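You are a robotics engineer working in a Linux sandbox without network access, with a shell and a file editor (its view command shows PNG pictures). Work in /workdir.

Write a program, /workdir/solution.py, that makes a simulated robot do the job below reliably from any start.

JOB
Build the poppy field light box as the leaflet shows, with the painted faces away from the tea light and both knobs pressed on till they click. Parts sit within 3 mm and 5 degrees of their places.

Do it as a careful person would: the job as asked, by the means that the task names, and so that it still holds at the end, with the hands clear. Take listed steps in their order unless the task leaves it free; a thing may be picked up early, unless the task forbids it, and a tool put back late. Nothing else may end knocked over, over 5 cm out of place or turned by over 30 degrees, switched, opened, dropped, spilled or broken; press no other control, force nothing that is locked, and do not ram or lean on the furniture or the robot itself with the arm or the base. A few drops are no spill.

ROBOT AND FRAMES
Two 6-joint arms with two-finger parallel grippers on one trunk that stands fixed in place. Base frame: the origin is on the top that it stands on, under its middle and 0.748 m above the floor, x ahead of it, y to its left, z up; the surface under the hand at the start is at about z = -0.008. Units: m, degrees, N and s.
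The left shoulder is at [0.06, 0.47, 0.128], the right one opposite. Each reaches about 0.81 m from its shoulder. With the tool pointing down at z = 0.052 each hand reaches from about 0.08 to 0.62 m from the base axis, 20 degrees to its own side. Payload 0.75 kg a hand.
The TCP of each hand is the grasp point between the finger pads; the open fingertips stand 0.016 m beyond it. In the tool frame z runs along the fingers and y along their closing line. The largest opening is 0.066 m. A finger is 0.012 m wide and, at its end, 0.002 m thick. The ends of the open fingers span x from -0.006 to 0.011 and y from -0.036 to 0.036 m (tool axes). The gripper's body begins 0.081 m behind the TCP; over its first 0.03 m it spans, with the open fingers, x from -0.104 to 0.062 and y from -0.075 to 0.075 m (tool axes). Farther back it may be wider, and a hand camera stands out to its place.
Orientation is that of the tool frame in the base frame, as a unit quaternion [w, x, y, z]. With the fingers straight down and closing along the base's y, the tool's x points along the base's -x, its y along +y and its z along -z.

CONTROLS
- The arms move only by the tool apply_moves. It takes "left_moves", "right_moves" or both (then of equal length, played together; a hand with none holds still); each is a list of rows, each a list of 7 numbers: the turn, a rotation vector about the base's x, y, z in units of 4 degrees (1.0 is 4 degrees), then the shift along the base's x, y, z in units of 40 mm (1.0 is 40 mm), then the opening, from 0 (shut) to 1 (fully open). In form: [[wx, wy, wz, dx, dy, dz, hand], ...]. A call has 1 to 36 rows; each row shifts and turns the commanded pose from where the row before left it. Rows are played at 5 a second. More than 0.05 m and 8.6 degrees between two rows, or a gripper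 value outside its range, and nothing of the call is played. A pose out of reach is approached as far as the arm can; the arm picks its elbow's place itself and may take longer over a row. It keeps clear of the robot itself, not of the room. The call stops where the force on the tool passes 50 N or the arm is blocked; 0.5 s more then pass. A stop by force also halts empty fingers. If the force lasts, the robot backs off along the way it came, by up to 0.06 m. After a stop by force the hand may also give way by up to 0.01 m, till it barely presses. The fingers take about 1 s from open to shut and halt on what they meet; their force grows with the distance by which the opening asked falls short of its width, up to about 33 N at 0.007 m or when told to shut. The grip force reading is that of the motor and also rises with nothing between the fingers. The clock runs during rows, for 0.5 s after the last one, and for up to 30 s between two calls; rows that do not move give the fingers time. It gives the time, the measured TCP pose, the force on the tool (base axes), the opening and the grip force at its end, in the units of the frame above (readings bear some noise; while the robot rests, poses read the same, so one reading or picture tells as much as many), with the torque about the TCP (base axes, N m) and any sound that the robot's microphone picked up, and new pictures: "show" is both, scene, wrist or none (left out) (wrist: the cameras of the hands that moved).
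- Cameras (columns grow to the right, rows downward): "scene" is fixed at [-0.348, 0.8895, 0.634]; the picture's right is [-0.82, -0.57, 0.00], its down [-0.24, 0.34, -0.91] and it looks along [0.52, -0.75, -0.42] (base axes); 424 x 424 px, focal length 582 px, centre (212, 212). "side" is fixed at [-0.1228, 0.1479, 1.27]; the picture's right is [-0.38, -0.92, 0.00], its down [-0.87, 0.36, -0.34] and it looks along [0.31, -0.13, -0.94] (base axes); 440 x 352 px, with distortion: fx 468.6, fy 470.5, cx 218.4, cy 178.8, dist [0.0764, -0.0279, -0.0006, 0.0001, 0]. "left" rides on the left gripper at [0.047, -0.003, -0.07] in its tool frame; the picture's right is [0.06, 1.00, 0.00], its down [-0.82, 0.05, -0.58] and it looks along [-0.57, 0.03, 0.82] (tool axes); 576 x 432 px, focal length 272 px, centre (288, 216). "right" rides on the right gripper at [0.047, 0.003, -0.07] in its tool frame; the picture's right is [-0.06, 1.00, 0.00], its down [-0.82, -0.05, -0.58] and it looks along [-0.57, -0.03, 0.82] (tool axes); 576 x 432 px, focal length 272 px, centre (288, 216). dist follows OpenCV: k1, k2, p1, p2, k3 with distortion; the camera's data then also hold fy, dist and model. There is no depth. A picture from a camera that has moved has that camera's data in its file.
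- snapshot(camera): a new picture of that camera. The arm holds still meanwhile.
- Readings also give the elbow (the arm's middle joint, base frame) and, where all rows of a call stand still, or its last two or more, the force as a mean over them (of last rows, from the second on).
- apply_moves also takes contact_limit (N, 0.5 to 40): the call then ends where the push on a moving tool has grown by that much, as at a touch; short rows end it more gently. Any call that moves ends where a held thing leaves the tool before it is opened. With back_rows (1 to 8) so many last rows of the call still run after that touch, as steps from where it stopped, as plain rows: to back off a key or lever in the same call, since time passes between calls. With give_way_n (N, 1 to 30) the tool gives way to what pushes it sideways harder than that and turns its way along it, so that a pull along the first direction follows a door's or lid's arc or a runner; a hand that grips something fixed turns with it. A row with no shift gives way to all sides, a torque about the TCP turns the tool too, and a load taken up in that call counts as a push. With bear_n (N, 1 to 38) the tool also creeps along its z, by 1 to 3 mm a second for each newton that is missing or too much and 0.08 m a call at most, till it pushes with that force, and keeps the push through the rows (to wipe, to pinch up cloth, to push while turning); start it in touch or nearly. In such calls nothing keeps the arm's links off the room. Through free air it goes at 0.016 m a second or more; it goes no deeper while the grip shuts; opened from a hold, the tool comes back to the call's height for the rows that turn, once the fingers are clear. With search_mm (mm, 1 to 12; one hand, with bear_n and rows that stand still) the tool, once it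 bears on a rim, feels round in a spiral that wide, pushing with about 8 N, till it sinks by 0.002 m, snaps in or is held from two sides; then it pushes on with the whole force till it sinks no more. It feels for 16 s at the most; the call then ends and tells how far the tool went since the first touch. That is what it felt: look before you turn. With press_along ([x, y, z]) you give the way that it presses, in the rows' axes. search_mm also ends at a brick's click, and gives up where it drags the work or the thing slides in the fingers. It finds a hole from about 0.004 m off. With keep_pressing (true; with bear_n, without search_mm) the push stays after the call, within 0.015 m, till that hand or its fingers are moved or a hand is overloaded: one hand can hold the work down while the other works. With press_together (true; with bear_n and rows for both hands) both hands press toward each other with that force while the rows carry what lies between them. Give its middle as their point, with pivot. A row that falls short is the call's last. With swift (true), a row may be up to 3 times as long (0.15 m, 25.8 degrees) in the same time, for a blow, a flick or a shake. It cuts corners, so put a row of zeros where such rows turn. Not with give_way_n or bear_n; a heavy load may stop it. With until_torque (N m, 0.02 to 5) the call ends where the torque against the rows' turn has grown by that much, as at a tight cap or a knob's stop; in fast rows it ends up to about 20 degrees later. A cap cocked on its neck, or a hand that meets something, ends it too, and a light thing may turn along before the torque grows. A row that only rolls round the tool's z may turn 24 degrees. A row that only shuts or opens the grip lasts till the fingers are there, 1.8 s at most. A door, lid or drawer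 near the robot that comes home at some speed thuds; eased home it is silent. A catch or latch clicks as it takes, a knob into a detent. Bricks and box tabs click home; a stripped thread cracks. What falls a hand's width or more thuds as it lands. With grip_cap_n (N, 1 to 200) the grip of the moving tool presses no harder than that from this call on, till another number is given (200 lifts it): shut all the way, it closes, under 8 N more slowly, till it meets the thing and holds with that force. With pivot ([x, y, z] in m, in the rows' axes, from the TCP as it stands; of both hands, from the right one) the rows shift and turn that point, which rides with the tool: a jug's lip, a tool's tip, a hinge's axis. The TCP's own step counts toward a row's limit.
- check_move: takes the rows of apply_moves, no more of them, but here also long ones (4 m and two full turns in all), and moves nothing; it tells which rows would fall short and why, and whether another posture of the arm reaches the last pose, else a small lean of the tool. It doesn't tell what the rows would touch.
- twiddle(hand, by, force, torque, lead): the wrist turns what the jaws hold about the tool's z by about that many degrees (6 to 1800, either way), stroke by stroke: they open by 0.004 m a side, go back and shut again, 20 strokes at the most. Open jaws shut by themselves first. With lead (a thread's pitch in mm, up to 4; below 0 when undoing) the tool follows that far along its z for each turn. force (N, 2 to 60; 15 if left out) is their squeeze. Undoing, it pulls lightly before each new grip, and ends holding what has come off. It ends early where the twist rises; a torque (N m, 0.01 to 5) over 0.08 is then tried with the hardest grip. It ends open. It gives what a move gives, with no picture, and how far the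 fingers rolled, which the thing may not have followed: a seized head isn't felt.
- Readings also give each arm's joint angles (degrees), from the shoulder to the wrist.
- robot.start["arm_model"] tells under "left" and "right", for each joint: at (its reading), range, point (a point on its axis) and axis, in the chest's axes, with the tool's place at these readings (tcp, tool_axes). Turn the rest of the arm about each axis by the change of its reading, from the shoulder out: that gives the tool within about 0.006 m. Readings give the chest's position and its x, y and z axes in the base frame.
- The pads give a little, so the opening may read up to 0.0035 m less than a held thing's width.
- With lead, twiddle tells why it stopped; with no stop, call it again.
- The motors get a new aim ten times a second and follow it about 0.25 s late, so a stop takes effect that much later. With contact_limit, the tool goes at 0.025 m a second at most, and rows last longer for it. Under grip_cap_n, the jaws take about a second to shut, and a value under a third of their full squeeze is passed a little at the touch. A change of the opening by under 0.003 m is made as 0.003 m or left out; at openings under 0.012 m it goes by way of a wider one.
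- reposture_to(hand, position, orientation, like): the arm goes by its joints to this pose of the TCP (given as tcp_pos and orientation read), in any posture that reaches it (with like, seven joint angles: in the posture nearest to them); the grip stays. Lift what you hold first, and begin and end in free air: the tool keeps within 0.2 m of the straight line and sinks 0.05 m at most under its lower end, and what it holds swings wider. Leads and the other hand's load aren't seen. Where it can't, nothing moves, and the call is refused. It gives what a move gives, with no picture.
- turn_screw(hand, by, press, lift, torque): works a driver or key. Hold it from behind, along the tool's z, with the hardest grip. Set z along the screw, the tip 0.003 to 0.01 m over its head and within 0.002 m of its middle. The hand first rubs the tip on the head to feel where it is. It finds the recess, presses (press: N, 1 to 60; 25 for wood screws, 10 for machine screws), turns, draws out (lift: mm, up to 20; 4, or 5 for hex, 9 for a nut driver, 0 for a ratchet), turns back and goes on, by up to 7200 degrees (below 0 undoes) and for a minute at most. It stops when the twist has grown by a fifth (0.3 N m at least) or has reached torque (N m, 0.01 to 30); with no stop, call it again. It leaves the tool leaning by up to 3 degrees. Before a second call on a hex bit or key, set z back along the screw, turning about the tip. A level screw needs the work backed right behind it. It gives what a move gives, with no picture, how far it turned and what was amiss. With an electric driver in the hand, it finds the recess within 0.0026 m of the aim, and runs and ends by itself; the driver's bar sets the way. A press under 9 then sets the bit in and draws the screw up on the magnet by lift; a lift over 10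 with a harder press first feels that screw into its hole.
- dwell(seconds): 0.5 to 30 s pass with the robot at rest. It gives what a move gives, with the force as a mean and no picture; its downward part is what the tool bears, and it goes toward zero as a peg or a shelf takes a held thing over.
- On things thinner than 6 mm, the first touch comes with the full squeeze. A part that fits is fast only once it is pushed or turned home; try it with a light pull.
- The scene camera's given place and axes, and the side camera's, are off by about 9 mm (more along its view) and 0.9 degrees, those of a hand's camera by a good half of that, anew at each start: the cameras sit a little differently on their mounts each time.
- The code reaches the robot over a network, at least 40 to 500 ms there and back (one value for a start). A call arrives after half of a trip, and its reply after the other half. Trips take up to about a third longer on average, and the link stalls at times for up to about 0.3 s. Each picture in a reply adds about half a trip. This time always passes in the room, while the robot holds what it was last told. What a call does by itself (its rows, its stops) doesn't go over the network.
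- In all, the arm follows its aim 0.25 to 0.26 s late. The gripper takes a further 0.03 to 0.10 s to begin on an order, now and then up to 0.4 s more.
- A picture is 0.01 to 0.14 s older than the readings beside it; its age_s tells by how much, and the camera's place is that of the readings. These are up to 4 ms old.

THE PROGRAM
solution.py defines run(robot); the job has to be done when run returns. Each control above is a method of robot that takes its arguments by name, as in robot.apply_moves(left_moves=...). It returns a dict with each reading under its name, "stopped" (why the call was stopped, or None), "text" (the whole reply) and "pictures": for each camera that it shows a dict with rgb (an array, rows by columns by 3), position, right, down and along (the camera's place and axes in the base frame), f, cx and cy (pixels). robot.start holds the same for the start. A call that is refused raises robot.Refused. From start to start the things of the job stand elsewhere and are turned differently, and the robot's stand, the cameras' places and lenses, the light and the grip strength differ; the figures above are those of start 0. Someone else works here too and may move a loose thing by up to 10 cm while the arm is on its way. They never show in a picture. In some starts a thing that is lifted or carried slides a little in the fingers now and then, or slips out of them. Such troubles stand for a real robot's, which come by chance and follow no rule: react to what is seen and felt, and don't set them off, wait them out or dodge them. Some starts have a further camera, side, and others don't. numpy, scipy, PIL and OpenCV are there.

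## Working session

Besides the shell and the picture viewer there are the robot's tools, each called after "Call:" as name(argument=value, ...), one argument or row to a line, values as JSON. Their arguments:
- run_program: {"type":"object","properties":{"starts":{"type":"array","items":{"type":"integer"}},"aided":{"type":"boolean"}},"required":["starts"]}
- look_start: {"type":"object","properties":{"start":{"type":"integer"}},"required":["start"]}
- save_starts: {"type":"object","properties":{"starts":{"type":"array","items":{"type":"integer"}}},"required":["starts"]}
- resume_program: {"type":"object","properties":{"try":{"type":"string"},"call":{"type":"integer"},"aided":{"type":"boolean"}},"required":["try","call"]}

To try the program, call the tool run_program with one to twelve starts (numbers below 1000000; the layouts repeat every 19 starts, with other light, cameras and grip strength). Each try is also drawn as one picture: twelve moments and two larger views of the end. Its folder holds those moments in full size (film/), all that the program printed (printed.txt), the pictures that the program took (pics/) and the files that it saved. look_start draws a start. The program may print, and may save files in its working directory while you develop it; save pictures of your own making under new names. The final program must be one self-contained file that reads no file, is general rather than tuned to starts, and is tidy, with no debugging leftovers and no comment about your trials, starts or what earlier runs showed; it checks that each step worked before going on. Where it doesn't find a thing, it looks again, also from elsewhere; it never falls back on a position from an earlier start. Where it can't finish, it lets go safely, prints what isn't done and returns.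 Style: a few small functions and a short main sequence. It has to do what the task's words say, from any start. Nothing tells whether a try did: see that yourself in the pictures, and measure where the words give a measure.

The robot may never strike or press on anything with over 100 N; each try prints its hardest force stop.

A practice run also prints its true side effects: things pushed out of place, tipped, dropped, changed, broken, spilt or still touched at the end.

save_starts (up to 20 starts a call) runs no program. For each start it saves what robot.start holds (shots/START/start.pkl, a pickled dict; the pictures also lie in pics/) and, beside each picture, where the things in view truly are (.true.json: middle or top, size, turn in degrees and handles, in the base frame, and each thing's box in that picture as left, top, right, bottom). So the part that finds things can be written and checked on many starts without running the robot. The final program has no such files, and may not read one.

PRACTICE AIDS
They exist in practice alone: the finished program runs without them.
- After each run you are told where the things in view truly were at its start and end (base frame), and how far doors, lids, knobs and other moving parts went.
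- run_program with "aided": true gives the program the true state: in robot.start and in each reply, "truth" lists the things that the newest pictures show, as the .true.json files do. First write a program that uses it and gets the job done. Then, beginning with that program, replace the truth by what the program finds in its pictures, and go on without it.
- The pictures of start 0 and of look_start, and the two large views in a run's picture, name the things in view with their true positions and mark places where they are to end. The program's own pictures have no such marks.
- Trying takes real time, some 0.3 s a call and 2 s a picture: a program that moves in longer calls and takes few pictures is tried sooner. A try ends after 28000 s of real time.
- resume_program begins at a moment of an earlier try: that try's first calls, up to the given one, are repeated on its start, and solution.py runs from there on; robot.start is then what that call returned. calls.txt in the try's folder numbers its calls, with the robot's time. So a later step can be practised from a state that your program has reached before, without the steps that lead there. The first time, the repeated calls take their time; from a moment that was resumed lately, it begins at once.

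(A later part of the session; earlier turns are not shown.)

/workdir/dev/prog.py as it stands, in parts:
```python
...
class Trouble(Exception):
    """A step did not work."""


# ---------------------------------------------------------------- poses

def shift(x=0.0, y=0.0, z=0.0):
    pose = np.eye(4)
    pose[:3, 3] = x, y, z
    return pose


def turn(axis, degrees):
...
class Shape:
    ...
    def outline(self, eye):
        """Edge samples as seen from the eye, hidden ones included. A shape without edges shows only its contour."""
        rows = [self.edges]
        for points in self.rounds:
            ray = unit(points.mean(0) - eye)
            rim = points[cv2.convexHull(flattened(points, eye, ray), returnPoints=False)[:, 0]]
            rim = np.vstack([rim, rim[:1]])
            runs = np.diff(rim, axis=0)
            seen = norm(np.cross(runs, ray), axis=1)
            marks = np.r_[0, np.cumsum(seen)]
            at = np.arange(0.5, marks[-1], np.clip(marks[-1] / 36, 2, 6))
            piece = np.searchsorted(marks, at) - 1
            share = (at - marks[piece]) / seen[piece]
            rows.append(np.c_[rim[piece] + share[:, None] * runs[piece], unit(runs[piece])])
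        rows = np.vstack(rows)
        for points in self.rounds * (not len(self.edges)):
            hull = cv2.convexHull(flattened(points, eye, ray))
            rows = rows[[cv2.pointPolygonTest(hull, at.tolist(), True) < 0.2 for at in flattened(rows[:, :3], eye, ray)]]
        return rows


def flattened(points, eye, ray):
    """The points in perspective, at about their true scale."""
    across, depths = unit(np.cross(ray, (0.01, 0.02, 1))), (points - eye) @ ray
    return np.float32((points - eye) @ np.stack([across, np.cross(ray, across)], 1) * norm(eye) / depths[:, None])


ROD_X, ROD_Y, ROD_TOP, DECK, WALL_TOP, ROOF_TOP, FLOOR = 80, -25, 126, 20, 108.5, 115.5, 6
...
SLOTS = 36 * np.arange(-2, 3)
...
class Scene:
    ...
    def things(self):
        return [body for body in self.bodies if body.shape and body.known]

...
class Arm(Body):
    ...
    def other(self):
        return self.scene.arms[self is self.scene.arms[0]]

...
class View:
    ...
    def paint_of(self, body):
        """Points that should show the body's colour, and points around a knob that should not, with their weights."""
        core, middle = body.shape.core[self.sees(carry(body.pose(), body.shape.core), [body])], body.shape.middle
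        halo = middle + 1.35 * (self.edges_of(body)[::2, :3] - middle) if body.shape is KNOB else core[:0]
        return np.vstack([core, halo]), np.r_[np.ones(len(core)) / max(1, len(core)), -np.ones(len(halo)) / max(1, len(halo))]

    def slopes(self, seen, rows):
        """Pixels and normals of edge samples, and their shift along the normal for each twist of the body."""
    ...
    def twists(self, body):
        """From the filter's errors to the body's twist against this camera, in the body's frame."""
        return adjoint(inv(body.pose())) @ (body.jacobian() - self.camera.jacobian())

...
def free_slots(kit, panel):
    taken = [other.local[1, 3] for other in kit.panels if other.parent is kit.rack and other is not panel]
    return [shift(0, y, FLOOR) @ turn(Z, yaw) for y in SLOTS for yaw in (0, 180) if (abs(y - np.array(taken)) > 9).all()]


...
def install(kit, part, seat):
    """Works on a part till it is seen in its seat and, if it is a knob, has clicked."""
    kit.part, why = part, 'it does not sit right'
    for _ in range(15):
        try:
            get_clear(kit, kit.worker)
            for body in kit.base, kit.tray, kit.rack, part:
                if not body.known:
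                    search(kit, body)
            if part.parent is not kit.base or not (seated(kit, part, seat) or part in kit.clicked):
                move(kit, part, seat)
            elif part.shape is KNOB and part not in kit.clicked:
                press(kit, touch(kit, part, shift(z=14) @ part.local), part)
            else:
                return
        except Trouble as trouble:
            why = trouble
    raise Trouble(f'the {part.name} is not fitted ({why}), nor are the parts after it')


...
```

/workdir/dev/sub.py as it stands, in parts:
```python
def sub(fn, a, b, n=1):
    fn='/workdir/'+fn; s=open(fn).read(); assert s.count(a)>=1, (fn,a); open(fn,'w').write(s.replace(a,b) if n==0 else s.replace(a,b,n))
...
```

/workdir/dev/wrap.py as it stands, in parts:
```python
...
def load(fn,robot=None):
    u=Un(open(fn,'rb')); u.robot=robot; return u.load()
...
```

```bash
cd /workdir/dev; python - <<'EOF'
import json,glob
names={}
for n in range(19):
  for f in glob.glob(f'/workdir/shots/{n}/pics/*.true.json'):
    for t in json.load(open(f))['things']: names.setdefault(t['name'],set()).add(n)
print({k:len(v) for k,v in names.items()})
EOF
ls ../shots/*/pics/*side.png | wc -l; cat m2.py; python m2.py m.png 4 0.85 0 $(ls ../shots/*/pics/*side.png | head -12)
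```

```text
{'grooved base': 19, 'green grass panel': 19, 'red poppy panel': 19, 'yellow wheat panel': 19, 'purple hill panel': 19, 'blue sky panel': 19, 'side wall': 19, 'case roof': 19, 'electric tea light': 19, 'dark wooden knob': 19, 'light box leaflet': 19, 'cut-out board': 19, 'case parts board': 19, 'yellow t-shirt': 5, 'napkin': 14}
19
import sys,cv2,numpy as np
# usage: m2.py out cols scale rot files...
out,cols,sc,rot=sys.argv[1],int(sys.argv[2]),float(sys.argv[3]),int(sys.argv[4]); ims=[]
for f in sys.argv[5:]:
    im=cv2.imread(f)
    if rot: im=im[::-1,::-1]
    im=cv2.resize(im,None,fx=sc,fy=sc,interpolation=cv2.INTER_CUBIC if sc>1 else cv2.INTER_AREA)
    cv2.putText(im,f.split('/')[-1][:-4],(3,14),0,0.5,(0,255,255),1); ims.append(im)
H=max(i.shape[0] for i in ims); W=max(i.shape[1] for i in ims)
ims=[np.pad(i,((0,H-i.shape[0]),(0,W-i.shape[1]),(0,0))) for i in ims]
while len(ims)%cols: ims.append(np.zeros_like(ims[0]))
cv2.imwrite(out,np.vstack([np.hstack(ims[i:i+cols]) for i in range(0,len(ims),cols)]))
```

View /workdir/dev/m.png

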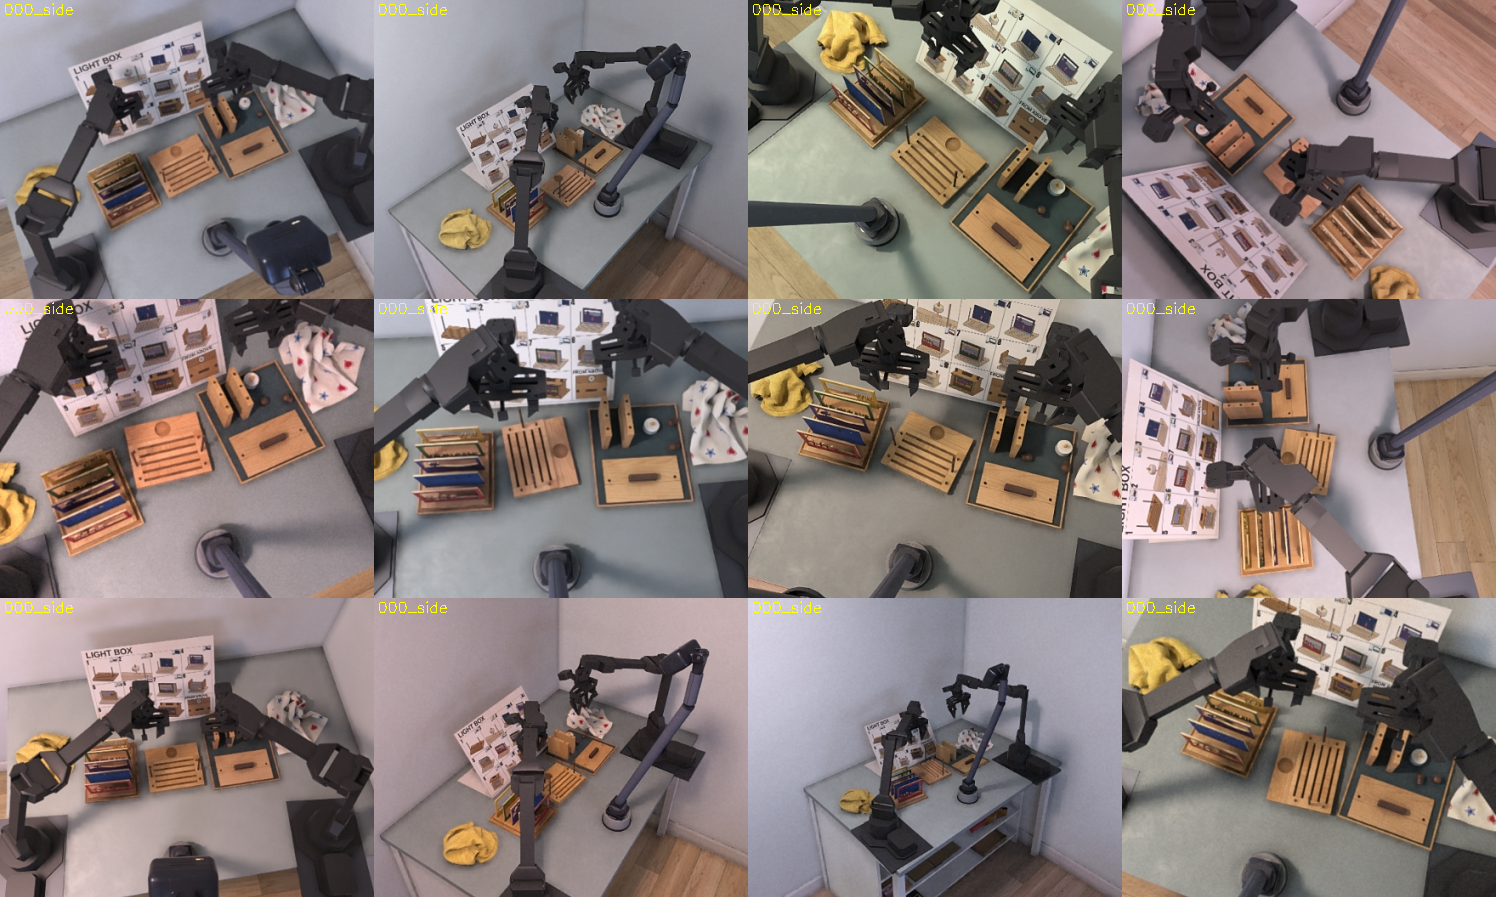

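```bash
cd /workdir; awk 'length>120{print FILENAME":"FNR": "length": "$0}' src/*.py; python -m pyflakes dev/prog.py 2>&1 | head; grep -n "\.target\b" dev/prog.py | head -3
```

```text
src/a_geom.py:163: 121:             rows = rows[[cv2.pointPolygonTest(hull, at.tolist(), True) < 0.2 for at in flattened(rows[:, :3], eye, ray)]]
src/b_scene.py:64: 121:         return [body for body in self.things() if body.shape.skin is not None and body.parent in (self.table, self.tray)]
src/d_vision.py:69: 126:         return np.vstack([core, halo]), np.r_[np.ones(len(core)) / max(1, len(core)), -np.ones(len(halo)) / max(1, len(halo))]
src/d_vision.py:135: 121:             parts.append((view, seen, rows[:, :3], *view.slopes(seen, rows)[1:], view.twists(body), view.paint_of(body)))
src/g_job.py:77: 121:     return [shift(0, y, FLOOR) @ turn(Z, yaw) for y in SLOTS for yaw in (0, 180) if (abs(y - np.array(taken)) > 9).all()]
python3.13: No module named pyflakes
942:        self.worker, self.grasp, self.target = self.right, None, self.base
1343:    kit.target.loosen(resting(kit.target, 1, 2))
1348:            total += information(view, [part, kit.target]) / 2
```

```bash
cd /workdir/dev; python - <<'EOF'
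from sub import *
sub('src/a_geom.py',"""            hull = cv2.convexHull(flattened(points, eye, ray))
            rows = rows[[cv2.pointPolygonTest(hull, at.tolist(), True) < 0.2 for at in flattened(rows[:, :3], eye, ray)]]
""","""            hull, samples = cv2.convexHull(flattened(points, eye, ray)), flattened(rows[:, :3], eye, ray)
            rows = rows[[cv2.pointPolygonTest(hull, at, True) < 0.2 for at in samples.tolist()]]
""")
sub('src/b_scene.py',"""        return [body for body in self.things() if body.shape.skin is not None and body.parent in (self.table, self.tray)]
""","""        return [body for body in self.things()
                if body.shape.skin is not None and body.parent in (self.table, self.tray)]
""")
sub('src/d_vision.py',"""        return np.vstack([core, halo]), np.r_[np.ones(len(core)) / max(1, len(core)), -np.ones(len(halo)) / max(1, len(halo))]
""","""        counts = [len(core), len(halo)]
        return np.vstack([core, halo]), np.repeat((1, -1) / np.maximum(counts, 1), counts)
""")
sub('src/d_vision.py',"""            parts.append((view, seen, rows[:, :3], *view.slopes(seen, rows)[1:], view.twists(body), view.paint_of(body)))
""","""            _, normals, slopes = view.slopes(seen, rows)
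            parts.append((view, seen, rows[:, :3], normals, slopes, view.twists(body), view.paint_of(body)))
""")
sub('src/g_job.py',"""    taken = [other.local[1, 3] for other in kit.panels if other.parent is kit.rack and other is not panel]
    return [shift(0, y, FLOOR) @ turn(Z, yaw) for y in SLOTS for yaw in (0, 180) if (abs(y - np.array(taken)) > 9).all()]
""","""    taken = np.array([other.local[1, 3] for other in kit.panels if other.parent is kit.rack and other is not panel])
    return [shift(0, y, FLOOR) @ turn(Z, yaw) for y in SLOTS for yaw in (0, 180) if (abs(y - taken) > 9).all()]
""")
EOF
bash build.sh; awk 'length>120' prog.py; OMP_NUM_THREADS=1 python sim.py 0 5 33 & OMP_NUM_THREADS=1 python sim.py 2 9 28; wait
```

```text
0: te:r10/10 2: te:r0/0 bl:l20/20 bl:l10/10 pu:l10/10 pu:l0/0 ye:l0/0 re:l10/10 gr:l0/0 ye:l20/20 si:r0/0>[120 -10] si:l0/0 si:r0/0 lrro:r0/0 kn:r33/50 kn:r0/0 re:l40/40 22s
5: te:r0/0 bl:l10/10 pu:l10/10 gr:l40/40 ye:l10/10 si:r0/0 re:l10/10 si:r0/0 gr:l20/20 rrro:r10/10 si:r0/0>[160 -30] si:l0/0 kn:r7/7>[152  82] kn:l33/50 si:r0/0 kn:r10/10 llro:r10/10 kn:r30/30 36s
9: te:r0/0 kn:r0/0 bl:l10/10 17s
33: te:r10/10 bl:l10/10 pu:l0/0 pu:l10/10 ye:l0/0 re:l10/10 ye:l0/0 gr:l0/0 re:l10/10 gr:l0/0 si:r10/10>[360 -30] si:l20/20 si:r0/0>[120 -30] si:r0/0 si:l0/0 llro:r0/0 si:r0/0 llro:r10/10 kn:r33/50 kn:r33/50 kn:r3/3>[ 188 -170] 19s
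kn:r43/40 kn:r43/40 24s
28: te:r0/0 bl:l10/10 pu:l10/10 ye:l0/0 re:l10/10 gr:l0/0 si:r10/10>[360 -30] si:l20/20 si:r0/0 llro:r0/0 kn:r3/3>[ 168 -210] kn:r43/40 kn:r43/40 27s
```

```bash
cd /workdir/dev; python - <<'EOF'
from sub import *
sub('src/a_geom.py','''    """A step did not work."""

''','''    """A step did not work."""


SETBACKS = Trouble, ValueError  # numpy and scipy raise the latter where a fit breaks down

''')
sub('src/z_main.py',"except Trouble as trouble","except SETBACKS as trouble",0)
sub('src/h_handle.py',"except Trouble as trouble","except SETBACKS as trouble",0)
EOF
bash build.sh; cd ..; cp dev/prog.py solution.py; rm -rf src_v6; cp -r src src_v6; python -c "import solution"
```

```text
(no output)
```

Call:
run_program(
  starts=[34,35,36,38,39,40,41,42,43,44],
)

```text
start 34: the program ran to its end; ended at 1225 s after 447 calls; force stops 0; side effects: none; picture: runs/023_start34/film.png
truly, at the start (base frame, m): grooved base middle [0.249, -0.006, 0.059], turned -108.0 degrees; green grass panel middle [0.401, 0.202, 0.053], turned -92.0 degrees; red poppy panel middle [0.293, 0.206, 0.053], turned -92.0 degrees; yellow wheat panel middle [0.437, 0.201, 0.053], turned -92.0 degrees; purple hill panel middle [0.365, 0.204, 0.053], turned -92.0 degrees; blue sky panel middle [0.329, 0.205, 0.053], turned -92.0 degrees; side wall middle [0.414, -0.178, 0.047], turned -95.0 degrees; side wall middle [0.409, -0.23, 0.047], turned -95.0 degrees; case roof middle [0.271, -0.248, 0.015], turned -95.0 degrees; electric tea light middle [0.422, -0.276, 0.021], turned 158.0 degrees; dark wooden knob middle [0.37, -0.285, 0.015], turned -95.0 degrees; dark wooden knob middle [0.385, -0.356, 0.012], turned -22.0 degrees; cut-out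 board middle [0.365, 0.204, 0.006], turned -92.0 degrees; light box leaflet middle [0.602, -0.038, 0.129], turned -95.0 degrees; case parts board middle [0.339, -0.254, 0.005], turned -95.0 degrees; napkin middle [0.415, -0.473, 0.024], its own corners [[0.439, -0.396, -0.001], [0.508, -0.531, 0.004], [0.371, -0.572, -0.003], [0.289, -0.416, -0.003]], 31% lying open
truly, at the end (base frame, m): grooved base middle [0.249, -0.006, 0.059], turned -108.0 degrees; green grass panel middle [0.188, 0.014, 0.055], turned -108.0 degrees; red poppy panel middle [0.206, 0.007, 0.055], turned -108.0 degrees; yellow wheat panel middle [0.226, 0.002, 0.055], turned -108.0 degrees; purple hill panel middle [0.244, -0.005, 0.055], turned -108.0 degrees; blue sky panel middle [0.264, -0.011, 0.055], turned -108.0 degrees; side wall middle [0.251, 0.077, 0.061], turned 72.0 degrees; side wall middle [0.201, -0.074, 0.061], turned 72.0 degrees; case roof middle [0.226, 0.002, 0.118], turned 72.0 degrees; electric tea light middle [0.301, -0.023, 0.023], turned 50.0 degrees; dark wooden knob middle [0.25, 0.078, 0.125], turned 58.0 degrees; dark wooden knob middle [0.4, -0.355, 0.014], turned 90.0 degrees; case parts board middle [0.346, -0.242, 0.005], turned -94.0 degrees; napkin middle [0.415, -0.473, 0.024], its own corners [[0.439, -0.396, -0.001], [0.508, -0.531, 0.004], [0.371, -0.572, -0.003], [0.289, -0.416, -0.003]], 30% lying open; yellow t-shirt middle [0.474, 0.412, 0.019], its own corners (two of the hem, then the upper outer ends) [[0.442, 0.367, -0.002], [0.418, 0.43, -0.002], [0.45, 0.462, -0.003], [0.534, 0.327, -0.002]], the middle of its top edge [0.469, 0.441, 0.026], 29% lying open; cut-out board middle [0.364, 0.204, 0.006], turned -92.0 degrees
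Not done: the knob is not fitted (no way to take the knob to its place), nor are the parts after it

start 35: the program ran to its end; ended at 1045 s after 406 calls; force stops 0; side effects: none; picture: runs/023_start35/film.png
truly, at the start (base frame, m): grooved base middle [0.308, 0.006, 0.059], turned -84.0 degrees; green grass panel middle [0.344, 0.223, 0.052], turned -87.0 degrees; red poppy panel middle [0.236, 0.218, 0.052], turned -87.0 degrees; yellow wheat panel middle [0.379, 0.225, 0.052], turned -87.0 degrees; purple hill panel middle [0.308, 0.221, 0.052], turned -87.0 degrees; blue sky panel middle [0.272, 0.22, 0.052], turned -87.0 degrees; side wall middle [0.421, -0.139, 0.046], turned -84.0 degrees; side wall middle [0.426, -0.191, 0.046], turned -84.0 degrees; case roof middle [0.294, -0.234, 0.014], turned -84.0 degrees; electric tea light middle [0.474, -0.292, 0.02], turned -74.0 degrees; dark wooden knob middle [0.398, -0.252, 0.014], turned -84.0 degrees; dark wooden knob middle [0.403, -0.305, 0.014], turned -84.0 degrees; cut-out board middle [0.308, 0.221, 0.005], turned -87.0 degrees; case parts board middle [0.361, -0.227, 0.004], turned -84.0 degrees; light box leaflet middle [0.579, 0.061, 0.128], turned -85.0 degrees; yellow t-shirt middle [0.369, 0.452, 0.018], its own corners (two of the hem, then the upper outer ends) [[0.346, 0.402, -0.003], [0.31, 0.459, -0.003], [0.335, 0.497, -0.003], [0.444, 0.38, -0.003]], the middle of its top edge [0.358, 0.48, 0.026], 29% lying open
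truly, at the end (base frame, m): grooved base middle [0.309, 0.004, 0.059], turned -84.0 degrees; green grass panel middle [0.244, -0.002, 0.054], turned -84.0 degrees; red poppy panel middle [0.264, 0.0, 0.054], turned -84.0 degrees; yellow wheat panel middle [0.284, 0.002, 0.054], turned -84.0 degrees; purple hill panel middle [0.303, 0.004, 0.054], turned -84.0 degrees; blue sky panel middle [0.323, 0.006, 0.054], turned -84.0 degrees; side wall middle [0.276, 0.081, 0.06], turned -84.0 degrees; side wall middle [0.292, -0.078, 0.06], turned 96.0 degrees; case roof middle [0.284, 0.001, 0.117], turned -84.0 degrees; electric tea light middle [0.362, 0.009, 0.022], turned -40.0 degrees; dark wooden knob middle [0.276, 0.081, 0.124], turned -170.0 degrees; dark wooden knob middle [0.292, -0.078, 0.124], turned 27.0 degrees; yellow t-shirt middle [0.369, 0.452, 0.018], its own corners (two of the hem, then the upper outer ends) [[0.346, 0.402, -0.003], [0.31, 0.459, -0.003], [0.335, 0.497, -0.003], [0.444, 0.38, -0.003]], the middle of its top edge [0.358, 0.48, 0.026], 29% lying open; napkin middle [0.478, -0.428, 0.023], its own corners [[0.486, -0.348, -0.002], [0.58, -0.468, 0.003], [0.453, -0.533, -0.004], [0.343, -0.396, -0.004]], 31% lying open; cut-out board middle [0.307, 0.221, 0.005], turned -87.0 degrees; case parts board middle [0.361, -0.227, 0.004], turned -84.0 degrees
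The light box is built.

start 36: the program ran to its end; ended at 1017 s after 408 calls; force stops 0; side effects: none; picture: runs/023_start36/film.png
truly, at the start (base frame, m): grooved base middle [0.293, -0.039, 0.059], turned -95.0 degrees; green grass panel middle [0.342, 0.179, 0.053], turned -89.0 degrees; red poppy panel middle [0.234, 0.177, 0.053], turned -89.0 degrees; yellow wheat panel middle [0.378, 0.18, 0.053], turned -89.0 degrees; purple hill panel middle [0.306, 0.178, 0.053], turned -89.0 degrees; blue sky panel middle [0.27, 0.178, 0.053], turned -89.0 degrees; side wall middle [0.389, -0.191, 0.047], turned -89.0 degrees; side wall middle [0.39, -0.243, 0.047], turned -89.0 degrees; case roof middle [0.254, -0.275, 0.015], turned -89.0 degrees; electric tea light middle [0.417, -0.327, 0.021], turned -89.0 degrees; dark wooden knob middle [0.356, -0.301, 0.015], turned -89.0 degrees; dark wooden knob middle [0.355, -0.36, 0.012], turned -110.0 degrees; case parts board middle [0.322, -0.274, 0.005], turned -89.0 degrees; cut-out board middle [0.306, 0.178, 0.006], turned -89.0 degrees; light box leaflet middle [0.563, -0.033, 0.129], turned -89.0 degrees; napkin middle [0.421, -0.484, 0.024], its own corners [[0.436, -0.404, -0.001], [0.52, -0.532, 0.004], [0.388, -0.587, -0.003], [0.29, -0.44, -0.003]], 31% lying open
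truly, at the end (base frame, m): grooved base middle [0.293, -0.037, 0.059], turned -96.0 degrees; green grass panel middle [0.228, -0.031, 0.055], turned -96.0 degrees; red poppy panel middle [0.248, -0.032, 0.055], turned -96.0 degrees; yellow wheat panel middle [0.268, -0.034, 0.055], turned -96.0 degrees; purple hill panel middle [0.288, -0.036, 0.055], turned -96.0 degrees; blue sky panel middle [0.307, -0.039, 0.055], turned -96.0 degrees; side wall middle [0.276, 0.045, 0.061], turned -96.0 degrees; side wall middle [0.26, -0.114, 0.061], turned -95.0 degrees; case roof middle [0.268, -0.035, 0.118], turned 85.0 degrees; electric tea light middle [0.346, -0.043, 0.023], turned -67.0 degrees; dark wooden knob middle [0.276, 0.045, 0.125], turned 176.0 degrees; dark wooden knob middle [0.26, -0.114, 0.125], turned -36.0 degrees; yellow t-shirt middle [0.387, 0.402, 0.019], its own corners (two of the hem, then the upper outer ends) [[0.36, 0.354, -0.002], [0.329, 0.414, -0.002], [0.357, 0.45, -0.003], [0.455, 0.325, -0.002]], the middle of its top edge [0.379, 0.431, 0.026], 29% lying open; case parts board middle [0.322, -0.274, 0.005], turned -89.0 degrees; napkin middle [0.421, -0.484, 0.024], its own corners [[0.436, -0.404, -0.001], [0.52, -0.532, 0.004], [0.388, -0.587, -0.003], [0.29, -0.44, -0.003]], 31% lying open; cut-out board middle [0.306, 0.178, 0.006], turned -89.0 degrees
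The light box is built.

start 38: the program ran to its end; ended at 1134 s after 504 calls; force stops 0; side effects: none; picture: runs/023_start38/film.png
truly, at the start (base frame, m): grooved base middle [0.262, 0.016, 0.055], turned -85.0 degrees; green grass panel middle [0.294, 0.231, 0.048], turned -85.0 degrees; red poppy panel middle [0.186, 0.221, 0.048], turned -85.0 degrees; yellow wheat panel middle [0.33, 0.234, 0.048], turned -85.0 degrees; purple hill panel middle [0.258, 0.227, 0.048], turned -85.0 degrees; blue sky panel middle [0.222, 0.224, 0.048], turned -85.0 degrees; side wall middle [0.358, -0.13, 0.042], turned -88.0 degrees; side wall middle [0.36, -0.182, 0.042], turned -88.0 degrees; case roof middle [0.225, -0.217, 0.01], turned -88.0 degrees; electric tea light middle [0.389, -0.266, 0.016], turned -88.0 degrees; dark wooden knob middle [0.353, -0.217, 0.007], turned 97.0 degrees; dark wooden knob middle [0.33, -0.295, 0.01], turned -88.0 degrees; case parts board middle [0.293, -0.215, 0.0], turned -88.0 degrees; light box leaflet middle [0.532, 0.031, 0.124], turned -89.0 degrees; cut-out board middle [0.258, 0.227, 0.001], turned -85.0 degrees; napkin middle [0.397, -0.422, 0.019], its own corners [[0.41, -0.343, -0.006], [0.497, -0.468, -0.001], [0.366, -0.526, -0.008], [0.265, -0.382, -0.008]], 31% lying open
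truly, at the end (base frame, m): grooved base middle [0.263, 0.013, 0.055], turned -83.0 degrees; green grass panel middle [0.199, 0.006, 0.05], turned -83.0 degrees; red poppy panel middle [0.219, 0.008, 0.05], turned -84.0 degrees; yellow wheat panel middle [0.238, 0.011, 0.05], turned -83.0 degrees; purple hill panel middle [0.258, 0.013, 0.05], turned -84.0 degrees; blue sky panel middle [0.278, 0.015, 0.05], turned -83.0 degrees; side wall middle [0.23, 0.09, 0.056], turned -83.0 degrees; side wall middle [0.248, -0.069, 0.056], turned 96.0 degrees; case roof middle [0.239, 0.01, 0.113], turned 97.0 degrees; electric tea light middle [0.318, 0.019, 0.018], turned 170.0 degrees; dark wooden knob middle [0.248, -0.069, 0.12], turned -92.0 degrees; dark wooden knob middle [0.229, 0.09, 0.12], turned -130.0 degrees; napkin middle [0.397, -0.422, 0.019], its own corners [[0.41, -0.343, -0.006], [0.497, -0.468, -0.001], [0.366, -0.526, -0.008], [0.265, -0.382, -0.008]], 31% lying open; yellow t-shirt middle [0.343, 0.463, 0.014], its own corners (two of the hem, then the upper outer ends) [[0.317, 0.414, -0.007], [0.285, 0.474, -0.007], [0.312, 0.51, -0.007], [0.414, 0.387, -0.007]], the middle of its top edge [0.334, 0.491, 0.022], 29% lying open; cut-out board middle [0.259, 0.228, 0.001], turned -84.0 degrees; case parts board middle [0.285, -0.216, 0.0], turned -88.0 degrees
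The light box is built.

start 39: the program ran to its end; ended at 1009 s after 413 calls; force stops 0; side effects: none; picture: runs/023_start39/film.png
truly, at the start (base frame, m): grooved base middle [0.19, 0.002, 0.053], turned -97.0 degrees; green grass panel middle [0.317, 0.211, 0.046], turned -97.0 degrees; red poppy panel middle [0.21, 0.224, 0.046], turned -97.0 degrees; yellow wheat panel middle [0.353, 0.206, 0.046], turned -97.0 degrees; purple hill panel middle [0.281, 0.215, 0.046], turned -97.0 degrees; blue sky panel middle [0.246, 0.22, 0.046], turned -97.0 degrees; side wall middle [0.316, -0.166, 0.04], turned -97.0 degrees; side wall middle [0.31, -0.218, 0.04], turned -97.0 degrees; case roof middle [0.171, -0.232, 0.009], turned -97.0 degrees; electric tea light middle [0.326, -0.305, 0.015], turned -97.0 degrees; dark wooden knob middle [0.251, -0.263, 0.006], turned 105.0 degrees; dark wooden knob middle [0.263, -0.325, 0.009], turned -97.0 degrees; light box leaflet middle [0.513, -0.006, 0.123], turned -97.0 degrees; cut-out board middle [0.281, 0.215, -0.001], turned -97.0 degrees; case parts board middle [0.239, -0.24, -0.002], turned -97.0 degrees; napkin middle [0.309, -0.461, 0.018], its own corners [[0.335, -0.384, -0.008], [0.401, -0.522, -0.002], [0.263, -0.558, -0.01], [0.185, -0.4, -0.009]], 31% lying open
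truly, at the end (base frame, m): grooved base middle [0.19, 0.004, 0.053], turned -97.0 degrees; green grass panel middle [0.125, 0.012, 0.048], turned -97.0 degrees; red poppy panel middle [0.145, 0.01, 0.048], turned -97.0 degrees; yellow wheat panel middle [0.165, 0.007, 0.048], turned -97.0 degrees; purple hill panel middle [0.185, 0.005, 0.048], turned -97.0 degrees; blue sky panel middle [0.205, 0.003, 0.048], turned -97.0 degrees; side wall middle [0.174, 0.086, 0.054], turned 84.0 degrees; side wall middle [0.155, -0.073, 0.054], turned 83.0 degrees; case roof middle [0.165, 0.006, 0.111], turned -97.0 degrees; electric tea light middle [0.243, -0.003, 0.017], turned -21.0 degrees; dark wooden knob middle [0.155, -0.072, 0.119], turned -77.0 degrees; dark wooden knob middle [0.174, 0.086, 0.119], turned 87.0 degrees; yellow t-shirt middle [0.392, 0.422, 0.012], its own corners (two of the hem, then the upper outer ends) [[0.36, 0.378, -0.008], [0.337, 0.442, -0.008], [0.369, 0.473, -0.009], [0.45, 0.336, -0.009]], the middle of its top edge [0.388, 0.452, 0.02], 29% lying open; napkin middle [0.309, -0.461, 0.018], its own corners [[0.335, -0.384, -0.008], [0.401, -0.522, -0.002], [0.263, -0.558, -0.01], [0.185, -0.4, -0.009]], 31% lying open; cut-out board middle [0.28, 0.216, -0.001], turned -97.0 degrees; case parts board middle [0.239, -0.24, -0.002], turned -97.0 degrees
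The light box is built.

start 40: the program ran to its end; ended at 922 s after 380 calls; force stops 0; side effects: none; picture: runs/023_start40/film.png
truly, at the start (base frame, m): grooved base middle [0.262, -0.038, 0.061], turned 0.0 degrees; green grass panel middle [0.356, 0.171, 0.054], turned -98.0 degrees; red poppy panel middle [0.249, 0.186, 0.054], turned -98.0 degrees; yellow wheat panel middle [0.392, 0.166, 0.054], turned -98.0 degrees; purple hill panel middle [0.321, 0.176, 0.054], turned -98.0 degrees; blue sky panel middle [0.285, 0.181, 0.054], turned -98.0 degrees; side wall middle [0.365, -0.19, 0.048], turned -96.0 degrees; side wall middle [0.359, -0.242, 0.048], turned -96.0 degrees; case roof middle [0.22, -0.256, 0.016], turned -96.0 degrees; electric tea light middle [0.358, -0.299, 0.022], turned -61.0 degrees; dark wooden knob middle [0.305, -0.311, 0.013], turned -173.0 degrees; dark wooden knob middle [0.312, -0.349, 0.016], turned -96.0 degrees; cut-out board middle [0.321, 0.176, 0.007], turned -98.0 degrees; light box leaflet middle [0.56, -0.046, 0.13], turned -95.0 degrees; case parts board middle [0.288, -0.264, 0.006], turned -96.0 degrees; napkin middle [0.36, -0.485, 0.025], its own corners [[0.384, -0.408, 0.0], [0.451, -0.545, 0.005], [0.314, -0.582, -0.002], [0.234, -0.425, -0.002]], 31% lying open
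truly, at the end (base frame, m): grooved base middle [0.262, -0.037, 0.061], turned 0.0 degrees; green grass panel middle [0.261, -0.102, 0.056], turned 0.0 degrees; red poppy panel middle [0.261, -0.083, 0.056], turned 0.0 degrees; yellow wheat panel middle [0.262, -0.062, 0.056], turned 0.0 degrees; purple hill panel middle [0.261, -0.042, 0.056], turned 0.0 degrees; blue sky panel middle [0.261, -0.023, 0.056], turned 0.0 degrees; side wall middle [0.342, -0.063, 0.062], turned 0.0 degrees; side wall middle [0.181, -0.062, 0.062], turned 0.0 degrees; case roof middle [0.262, -0.062, 0.119], turned 180.0 degrees; electric tea light middle [0.262, 0.017, 0.024], turned -82.0 degrees; dark wooden knob middle [0.181, -0.062, 0.126], turned -19.0 degrees; dark wooden knob middle [0.341, -0.063, 0.126], turned 164.0 degrees; yellow t-shirt middle [0.437, 0.399, 0.02], its own corners (two of the hem, then the upper outer ends) [[0.405, 0.355, -0.001], [0.381, 0.418, -0.001], [0.414, 0.45, -0.001], [0.496, 0.313, -0.001]], the middle of its top edge [0.433, 0.428, 0.028], 29% lying open; case parts board middle [0.288, -0.264, 0.006], turned -96.0 degrees; napkin middle [0.36, -0.485, 0.025], its own corners [[0.384, -0.408, 0.0], [0.451, -0.545, 0.005], [0.314, -0.582, -0.002], [0.234, -0.425, -0.002]], 31% lying open; cut-out board middle [0.321, 0.176, 0.007], turned -98.0 degrees
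The light box is built.

start 41: the program ran to its end; ended at 1059 s after 428 calls; force stops 0; side effects: none; picture: runs/023_start41/film.png
truly, at the start (base frame, m): grooved base middle [0.181, -0.006, 0.061], turned 169.0 degrees; green grass panel middle [0.282, 0.203, 0.054], turned -89.0 degrees; red poppy panel middle [0.174, 0.201, 0.054], turned -89.0 degrees; yellow wheat panel middle [0.318, 0.204, 0.054], turned -89.0 degrees; purple hill panel middle [0.246, 0.203, 0.054], turned -89.0 degrees; blue sky panel middle [0.21, 0.202, 0.054], turned -89.0 degrees; side wall middle [0.342, -0.165, 0.048], turned -89.0 degrees; side wall middle [0.343, -0.217, 0.048], turned -89.0 degrees; case roof middle [0.208, -0.25, 0.016], turned -89.0 degrees; electric tea light middle [0.371, -0.302, 0.022], turned -89.0 degrees; dark wooden knob middle [0.311, -0.276, 0.016], turned -89.0 degrees; dark wooden knob middle [0.312, -0.33, 0.016], turned -89.0 degrees; light box leaflet middle [0.52, -0.053, 0.131], turned -89.0 degrees; cut-out board middle [0.246, 0.203, 0.007], turned -89.0 degrees; case parts board middle [0.276, -0.249, 0.006], turned -89.0 degrees; napkin middle [0.377, -0.458, 0.025], its own corners [[0.391, -0.379, 0.0], [0.476, -0.505, 0.005], [0.344, -0.561, -0.002], [0.245, -0.416, -0.001]], 31% lying open
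truly, at the end (base frame, m): grooved base middle [0.181, -0.007, 0.061], turned 169.0 degrees; green grass panel middle [0.192, 0.058, 0.056], turned 169.0 degrees; red poppy panel middle [0.189, 0.038, 0.056], turned 169.0 degrees; yellow wheat panel middle [0.185, 0.018, 0.056], turned 169.0 degrees; purple hill panel middle [0.181, -0.002, 0.056], turned 169.0 degrees; blue sky panel middle [0.178, -0.021, 0.056], turned 169.0 degrees; side wall middle [0.107, 0.034, 0.062], turned 170.0 degrees; side wall middle [0.265, 0.003, 0.062], turned 169.0 degrees; case roof middle [0.186, 0.017, 0.119], turned 169.0 degrees; electric tea light middle [0.17, -0.06, 0.024], turned -140.0 degrees; dark wooden knob middle [0.107, 0.033, 0.126], turned -119.0 degrees; dark wooden knob middle [0.264, 0.003, 0.126], turned 119.0 degrees; yellow t-shirt middle [0.336, 0.428, 0.02], its own corners (two of the hem, then the upper outer ends) [[0.309, 0.38, -0.001], [0.278, 0.439, 0.0], [0.306, 0.475, -0.001], [0.405, 0.35, -0.001]], the middle of its top edge [0.328, 0.457, 0.028], 29% lying open; napkin middle [0.377, -0.458, 0.025], its own corners [[0.391, -0.379, 0.0], [0.476, -0.505, 0.005], [0.344, -0.561, -0.002], [0.245, -0.416, -0.001]], 31% lying open; case parts board middle [0.276, -0.249, 0.006], turned -89.0 degrees; cut-out board middle [0.247, 0.203, 0.007], turned -89.0 degrees
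The light box is built.

start 42: the program ran to its end; ended at 1133 s after 448 calls; force stops 0; side effects: none; picture: runs/023_start42/film.png
truly, at the start (base frame, m): grooved base middle [0.184, 0.004, 0.055], turned -167.0 degrees; green grass panel middle [0.294, 0.211, 0.048], turned -95.0 degrees; red poppy panel middle [0.186, 0.22, 0.048], turned -95.0 degrees; yellow wheat panel middle [0.33, 0.208, 0.048], turned -95.0 degrees; purple hill panel middle [0.258, 0.214, 0.048], turned -95.0 degrees; blue sky panel middle [0.222, 0.217, 0.048], turned -95.0 degrees; side wall middle [0.31, -0.164, 0.042], turned -95.0 degrees; side wall middle [0.306, -0.216, 0.042], turned -95.0 degrees; case roof middle [0.168, -0.235, 0.01], turned -95.0 degrees; electric tea light middle [0.338, -0.289, 0.016], turned 30.0 degrees; dark wooden knob middle [0.266, -0.289, 0.007], turned 160.0 degrees; dark wooden knob middle [0.26, -0.25, 0.007], turned 112.0 degrees; light box leaflet middle [0.499, -0.025, 0.124], turned -95.0 degrees; cut-out board middle [0.258, 0.214, 0.001], turned -95.0 degrees; case parts board middle [0.236, -0.24, 0.0], turned -95.0 degrees; napkin middle [0.314, -0.459, 0.019], its own corners [[0.337, -0.381, -0.006], [0.407, -0.516, -0.001], [0.271, -0.558, -0.008], [0.187, -0.403, -0.007]], 31% lying open
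truly, at the end (base frame, m): grooved base middle [0.184, 0.006, 0.055], turned -167.0 degrees; green grass panel middle [0.169, 0.069, 0.05], turned -167.0 degrees; red poppy panel middle [0.173, 0.049, 0.05], turned -167.0 degrees; yellow wheat panel middle [0.177, 0.03, 0.05], turned -167.0 degrees; purple hill panel middle [0.182, 0.01, 0.05], turned -167.0 degrees; blue sky panel middle [0.188, -0.009, 0.05], turned -167.0 degrees; side wall middle [0.256, 0.049, 0.056], turned -167.0 degrees; side wall middle [0.1, 0.011, 0.056], turned -168.0 degrees; case roof middle [0.177, 0.029, 0.113], turned 13.0 degrees; electric tea light middle [0.196, -0.047, 0.018], turned 123.0 degrees; dark wooden knob middle [0.1, 0.012, 0.12], turned -4.0 degrees; dark wooden knob middle [0.256, 0.048, 0.12], turned -89.0 degrees; yellow t-shirt middle [0.366, 0.426, 0.014], its own corners (two of the hem, then the upper outer ends) [[0.335, 0.381, -0.007], [0.31, 0.444, -0.007], [0.341, 0.476, -0.007], [0.427, 0.342, -0.007]], the middle of its top edge [0.361, 0.456, 0.022], 29% lying open; napkin middle [0.314, -0.459, 0.019], its own corners [[0.337, -0.381, -0.006], [0.407, -0.516, -0.001], [0.271, -0.558, -0.008], [0.187, -0.403, -0.007]], 31% lying open; case parts board middle [0.236, -0.24, 0.0], turned -95.0 degrees; cut-out board middle [0.258, 0.214, 0.001], turned -95.0 degrees
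The light box is built.

start 43: the program ran to its end; ended at 1133 s after 464 calls; force stops 0; side effects: none; picture: runs/023_start43/film.png
truly, at the start (base frame, m): grooved base middle [0.315, 0.007, 0.057], turned 88.0 degrees; green grass panel middle [0.317, 0.227, 0.05], turned -90.0 degrees; red poppy panel middle [0.209, 0.228, 0.05], turned -90.0 degrees; yellow wheat panel middle [0.353, 0.227, 0.05], turned -90.0 degrees; purple hill panel middle [0.281, 0.227, 0.05], turned -90.0 degrees; blue sky panel middle [0.245, 0.227, 0.05], turned -90.0 degrees; side wall middle [0.367, -0.143, 0.045], turned -90.0 degrees; side wall middle [0.367, -0.195, 0.045], turned -90.0 degrees; case roof middle [0.231, -0.224, 0.013], turned -90.0 degrees; electric tea light middle [0.393, -0.28, 0.019], turned -90.0 degrees; dark wooden knob middle [0.333, -0.253, 0.013], turned -90.0 degrees; dark wooden knob middle [0.333, -0.307, 0.013], turned -90.0 degrees; cut-out board middle [0.281, 0.227, 0.003], turned -90.0 degrees; light box leaflet middle [0.547, -0.005, 0.127], turned -90.0 degrees; case parts board middle [0.299, -0.225, 0.002], turned -90.0 degrees; napkin middle [0.394, -0.436, 0.022], its own corners [[0.411, -0.357, -0.003], [0.492, -0.486, 0.002], [0.359, -0.539, -0.005], [0.263, -0.391, -0.005]], 31% lying open
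truly, at the end (base frame, m): grooved base middle [0.315, 0.007, 0.057], turned 88.0 degrees; green grass panel middle [0.38, 0.005, 0.052], turned 88.0 degrees; red poppy panel middle [0.36, 0.005, 0.052], turned 88.0 degrees; yellow wheat panel middle [0.34, 0.007, 0.052], turned 88.0 degrees; purple hill panel middle [0.32, 0.006, 0.052], turned 88.0 degrees; blue sky panel middle [0.3, 0.007, 0.052], turned 88.0 degrees; side wall middle [0.342, 0.086, 0.059], turned 88.0 degrees; side wall middle [0.338, -0.074, 0.059], turned 87.0 degrees; case roof middle [0.341, 0.005, 0.116], turned 88.0 degrees; electric tea light middle [0.261, 0.008, 0.021], turned 16.0 degrees; dark wooden knob middle [0.343, 0.086, 0.123], turned 17.0 degrees; dark wooden knob middle [0.337, -0.074, 0.123], turned -21.0 degrees; napkin middle [0.394, -0.436, 0.022], its own corners [[0.411, -0.357, -0.003], [0.492, -0.486, 0.002], [0.359, -0.539, -0.005], [0.263, -0.391, -0.005]], 31% lying open; yellow t-shirt middle [0.376, 0.45, 0.017], its own corners (two of the hem, then the upper outer ends) [[0.348, 0.403, -0.004], [0.318, 0.463, -0.004], [0.347, 0.498, -0.005], [0.443, 0.371, -0.005]], the middle of its top edge [0.369, 0.479, 0.024], 29% lying open; case parts board middle [0.299, -0.225, 0.002], turned -90.0 degrees; cut-out board middle [0.281, 0.227, 0.003], turned -90.0 degrees
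The light box is built.

start 44: the program ran to its end; ended at 1149 s after 416 calls; force stops 0; side effects: none; picture: runs/023_start44/film.png
truly, at the start (base frame, m): grooved base middle [0.164, -0.016, 0.057], turned 11.0 degrees; green grass panel middle [0.28, 0.205, 0.05], turned -91.0 degrees; red poppy panel middle [0.172, 0.207, 0.05], turned -91.0 degrees; yellow wheat panel middle [0.316, 0.204, 0.05], turned -91.0 degrees; purple hill panel middle [0.244, 0.205, 0.05], turned -91.0 degrees; blue sky panel middle [0.208, 0.206, 0.05], turned -91.0 degrees; side wall middle [0.326, -0.172, 0.044], turned -91.0 degrees; side wall middle [0.325, -0.224, 0.044], turned -91.0 degrees; case roof middle [0.189, -0.252, 0.013], turned -91.0 degrees; electric tea light middle [0.361, -0.268, 0.019], turned -98.0 degrees; dark wooden knob middle [0.29, -0.281, 0.013], turned -91.0 degrees; dark wooden knob middle [0.29, -0.335, 0.013], turned -91.0 degrees; light box leaflet middle [0.504, -0.018, 0.127], turned -91.0 degrees; cut-out board middle [0.244, 0.205, 0.003], turned -91.0 degrees; case parts board middle [0.257, -0.253, 0.002], turned -91.0 degrees; napkin middle [0.351, -0.465, 0.022], its own corners [[0.368, -0.386, -0.004], [0.448, -0.516, 0.001], [0.315, -0.567, -0.006], [0.22, -0.418, -0.005]], 31% lying open
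truly, at the end (base frame, m): grooved base middle [0.164, -0.016, 0.057], turned 11.0 degrees; green grass panel middle [0.177, -0.079, 0.052], turned 11.0 degrees; red poppy panel middle [0.174, -0.06, 0.052], turned 11.0 degrees; yellow wheat panel middle [0.168, -0.04, 0.052], turned 11.0 degrees; purple hill panel middle [0.165, -0.021, 0.052], turned 11.0 degrees; blue sky panel middle [0.162, -0.001, 0.052], turned 11.0 degrees; side wall middle [0.247, -0.025, 0.058], turned -169.0 degrees; side wall middle [0.09, -0.056, 0.058], turned -169.0 degrees; case roof middle [0.17, -0.041, 0.115], turned -169.0 degrees; electric tea light middle [0.153, 0.037, 0.021], turned -107.0 degrees; dark wooden knob middle [0.248, -0.025, 0.122], turned 179.0 degrees; dark wooden knob middle [0.091, -0.056, 0.122], turned -178.0 degrees; yellow t-shirt middle [0.338, 0.421, 0.016], its own corners (two of the hem, then the upper outer ends) [[0.31, 0.374, -0.004], [0.28, 0.435, -0.004], [0.309, 0.47, -0.005], [0.405, 0.342, -0.005]], the middle of its top edge [0.331, 0.451, 0.024], 29% lying open; napkin middle [0.351, -0.465, 0.022], its own corners [[0.368, -0.386, -0.004], [0.448, -0.516, 0.001], [0.315, -0.567, -0.006], [0.22, -0.418, -0.005]], 31% lying open; case parts board middle [0.257, -0.253, 0.002], turned -91.0 degrees; cut-out board middle [0.244, 0.205, 0.003], turned -91.0 degrees
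The light box is built.
```

```bash
cd /workdir; ls runs/023_start34; ls runs/023_start34/pics/*.png | tail -14; tail -60 runs/023_start34/calls.txt | cut -c1-150
```

```text
calls.txt
film
film.png
pics
printed.txt
solution.py
runs/023_start34/pics/462_right.png
runs/023_start34/pics/467_left.png
runs/023_start34/pics/469_left.png
runs/023_start34/pics/472_left.png
runs/023_start34/pics/475_right.png
runs/023_start34/pics/477_right.png
runs/023_start34/pics/479_right.png
runs/023_start34/pics/482_right.png
runs/023_start34/pics/484_right.png
runs/023_start34/pics/487_right.png
runs/023_start34/pics/489_right.png
runs/023_start34/pics/491_right.png
runs/023_start34/pics/493_right.png
runs/023_start34/pics/495_right.png
388 947.9 s apply_moves
389 954.0 s apply_moves
390 954.1 s snapshot
391 958.0 s apply_moves
392 958.1 s snapshot
393 962.9 s apply_moves
394 963.0 s snapshot
395 970.0 s apply_moves
396 970.1 s snapshot
397 978.1 s apply_moves
398 978.2 s snapshot
399 985.6 s apply_moves
400 985.7 s snapshot
401 997.8 s apply_moves
402 998.8 s apply_moves
403 999.0 s snapshot
404 1008.1 s apply_moves
405 1008.2 s snapshot
406 1016.5 s apply_moves
407 1016.6 s snapshot
408 1028.8 s apply_moves
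409 1032.3 s apply_moves
410 1032.4 s snapshot
411 1038.9 s apply_moves
412 1039.0 s snapshot
413 1048.5 s apply_moves
414 1048.6 s snapshot
415 1058.9 s apply_moves
416 1060.3 s apply_moves
417 1068.2 s apply_moves
418 1069.2 s apply_moves
419 1069.5 s snapshot
420 1078.6 s apply_moves
421 1078.7 s snapshot
422 1088.7 s apply_moves
423 1088.8 s snapshot
424 1099.8 s apply_moves
425 1102.5 s apply_moves
426 1102.7 s snapshot
427 1109.5 s apply_moves
428 1109.6 s snapshot
429 1114.7 s apply_moves
430 1114.8 s snapshot
431 1124.9 s apply_moves
432 1126.7 s apply_moves
433 1126.9 s snapshot
434 1136.9 s apply_moves
435 1137.0 s snapshot
436 1147.0 s apply_moves
437 1147.1 s snapshot
438 1158.5 s apply_moves
439 1158.6 s snapshot
440 1169.7 s apply_moves
441 1169.8 s snapshot
442 1176.8 s apply_moves
443 1176.9 s snapshot
444 1186.2 s apply_moves
445 1186.3 s snapshot
446 1224.2 s apply_moves
447 1225.0 s apply_moves
```

```bash
cd /workdir/dev; sed -n 335,388p ../runs/023_start34/calls.txt | awk '{printf "%s:%s%s ", $1, $2, substr($4,1,1)}'; python m2.py m.png 5 0.52 0 $(ls ../runs/023_start34/pics/*.png | tail -30)
```

```text
335:842.9a 336:844.3a 337:845.5a 338:845.6s 339:847.4a 340:848.5a 341:848.5s 342:850.4a 343:852.2a 344:853.6a 345:853.9s 346:854.1s 347:862.1a 348:870.0a 349:871.2a 350:871.3s 351:872.9a 352:874.5a 353:876.2a 354:878.0a 355:881.2a 356:889.1a 357:890.5a 358:897.2a 359:897.4s 360:899.1a 361:899.2s 362:899.4s 363:901.5a 364:903.1a 365:904.7a 366:906.2a 367:907.4a 368:908.6a 369:910.0a 370:910.1s 371:912.3a 372:914.1a 373:915.9a 374:917.7a 375:919.1a 376:919.2s 377:919.4s 378:926.3a 379:934.1a 380:935.2a 381:935.3s 382:937.0a 383:938.6a 384:940.2a 385:942.2a 386:944.0a 387:945.5a 388:947.9a 
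```

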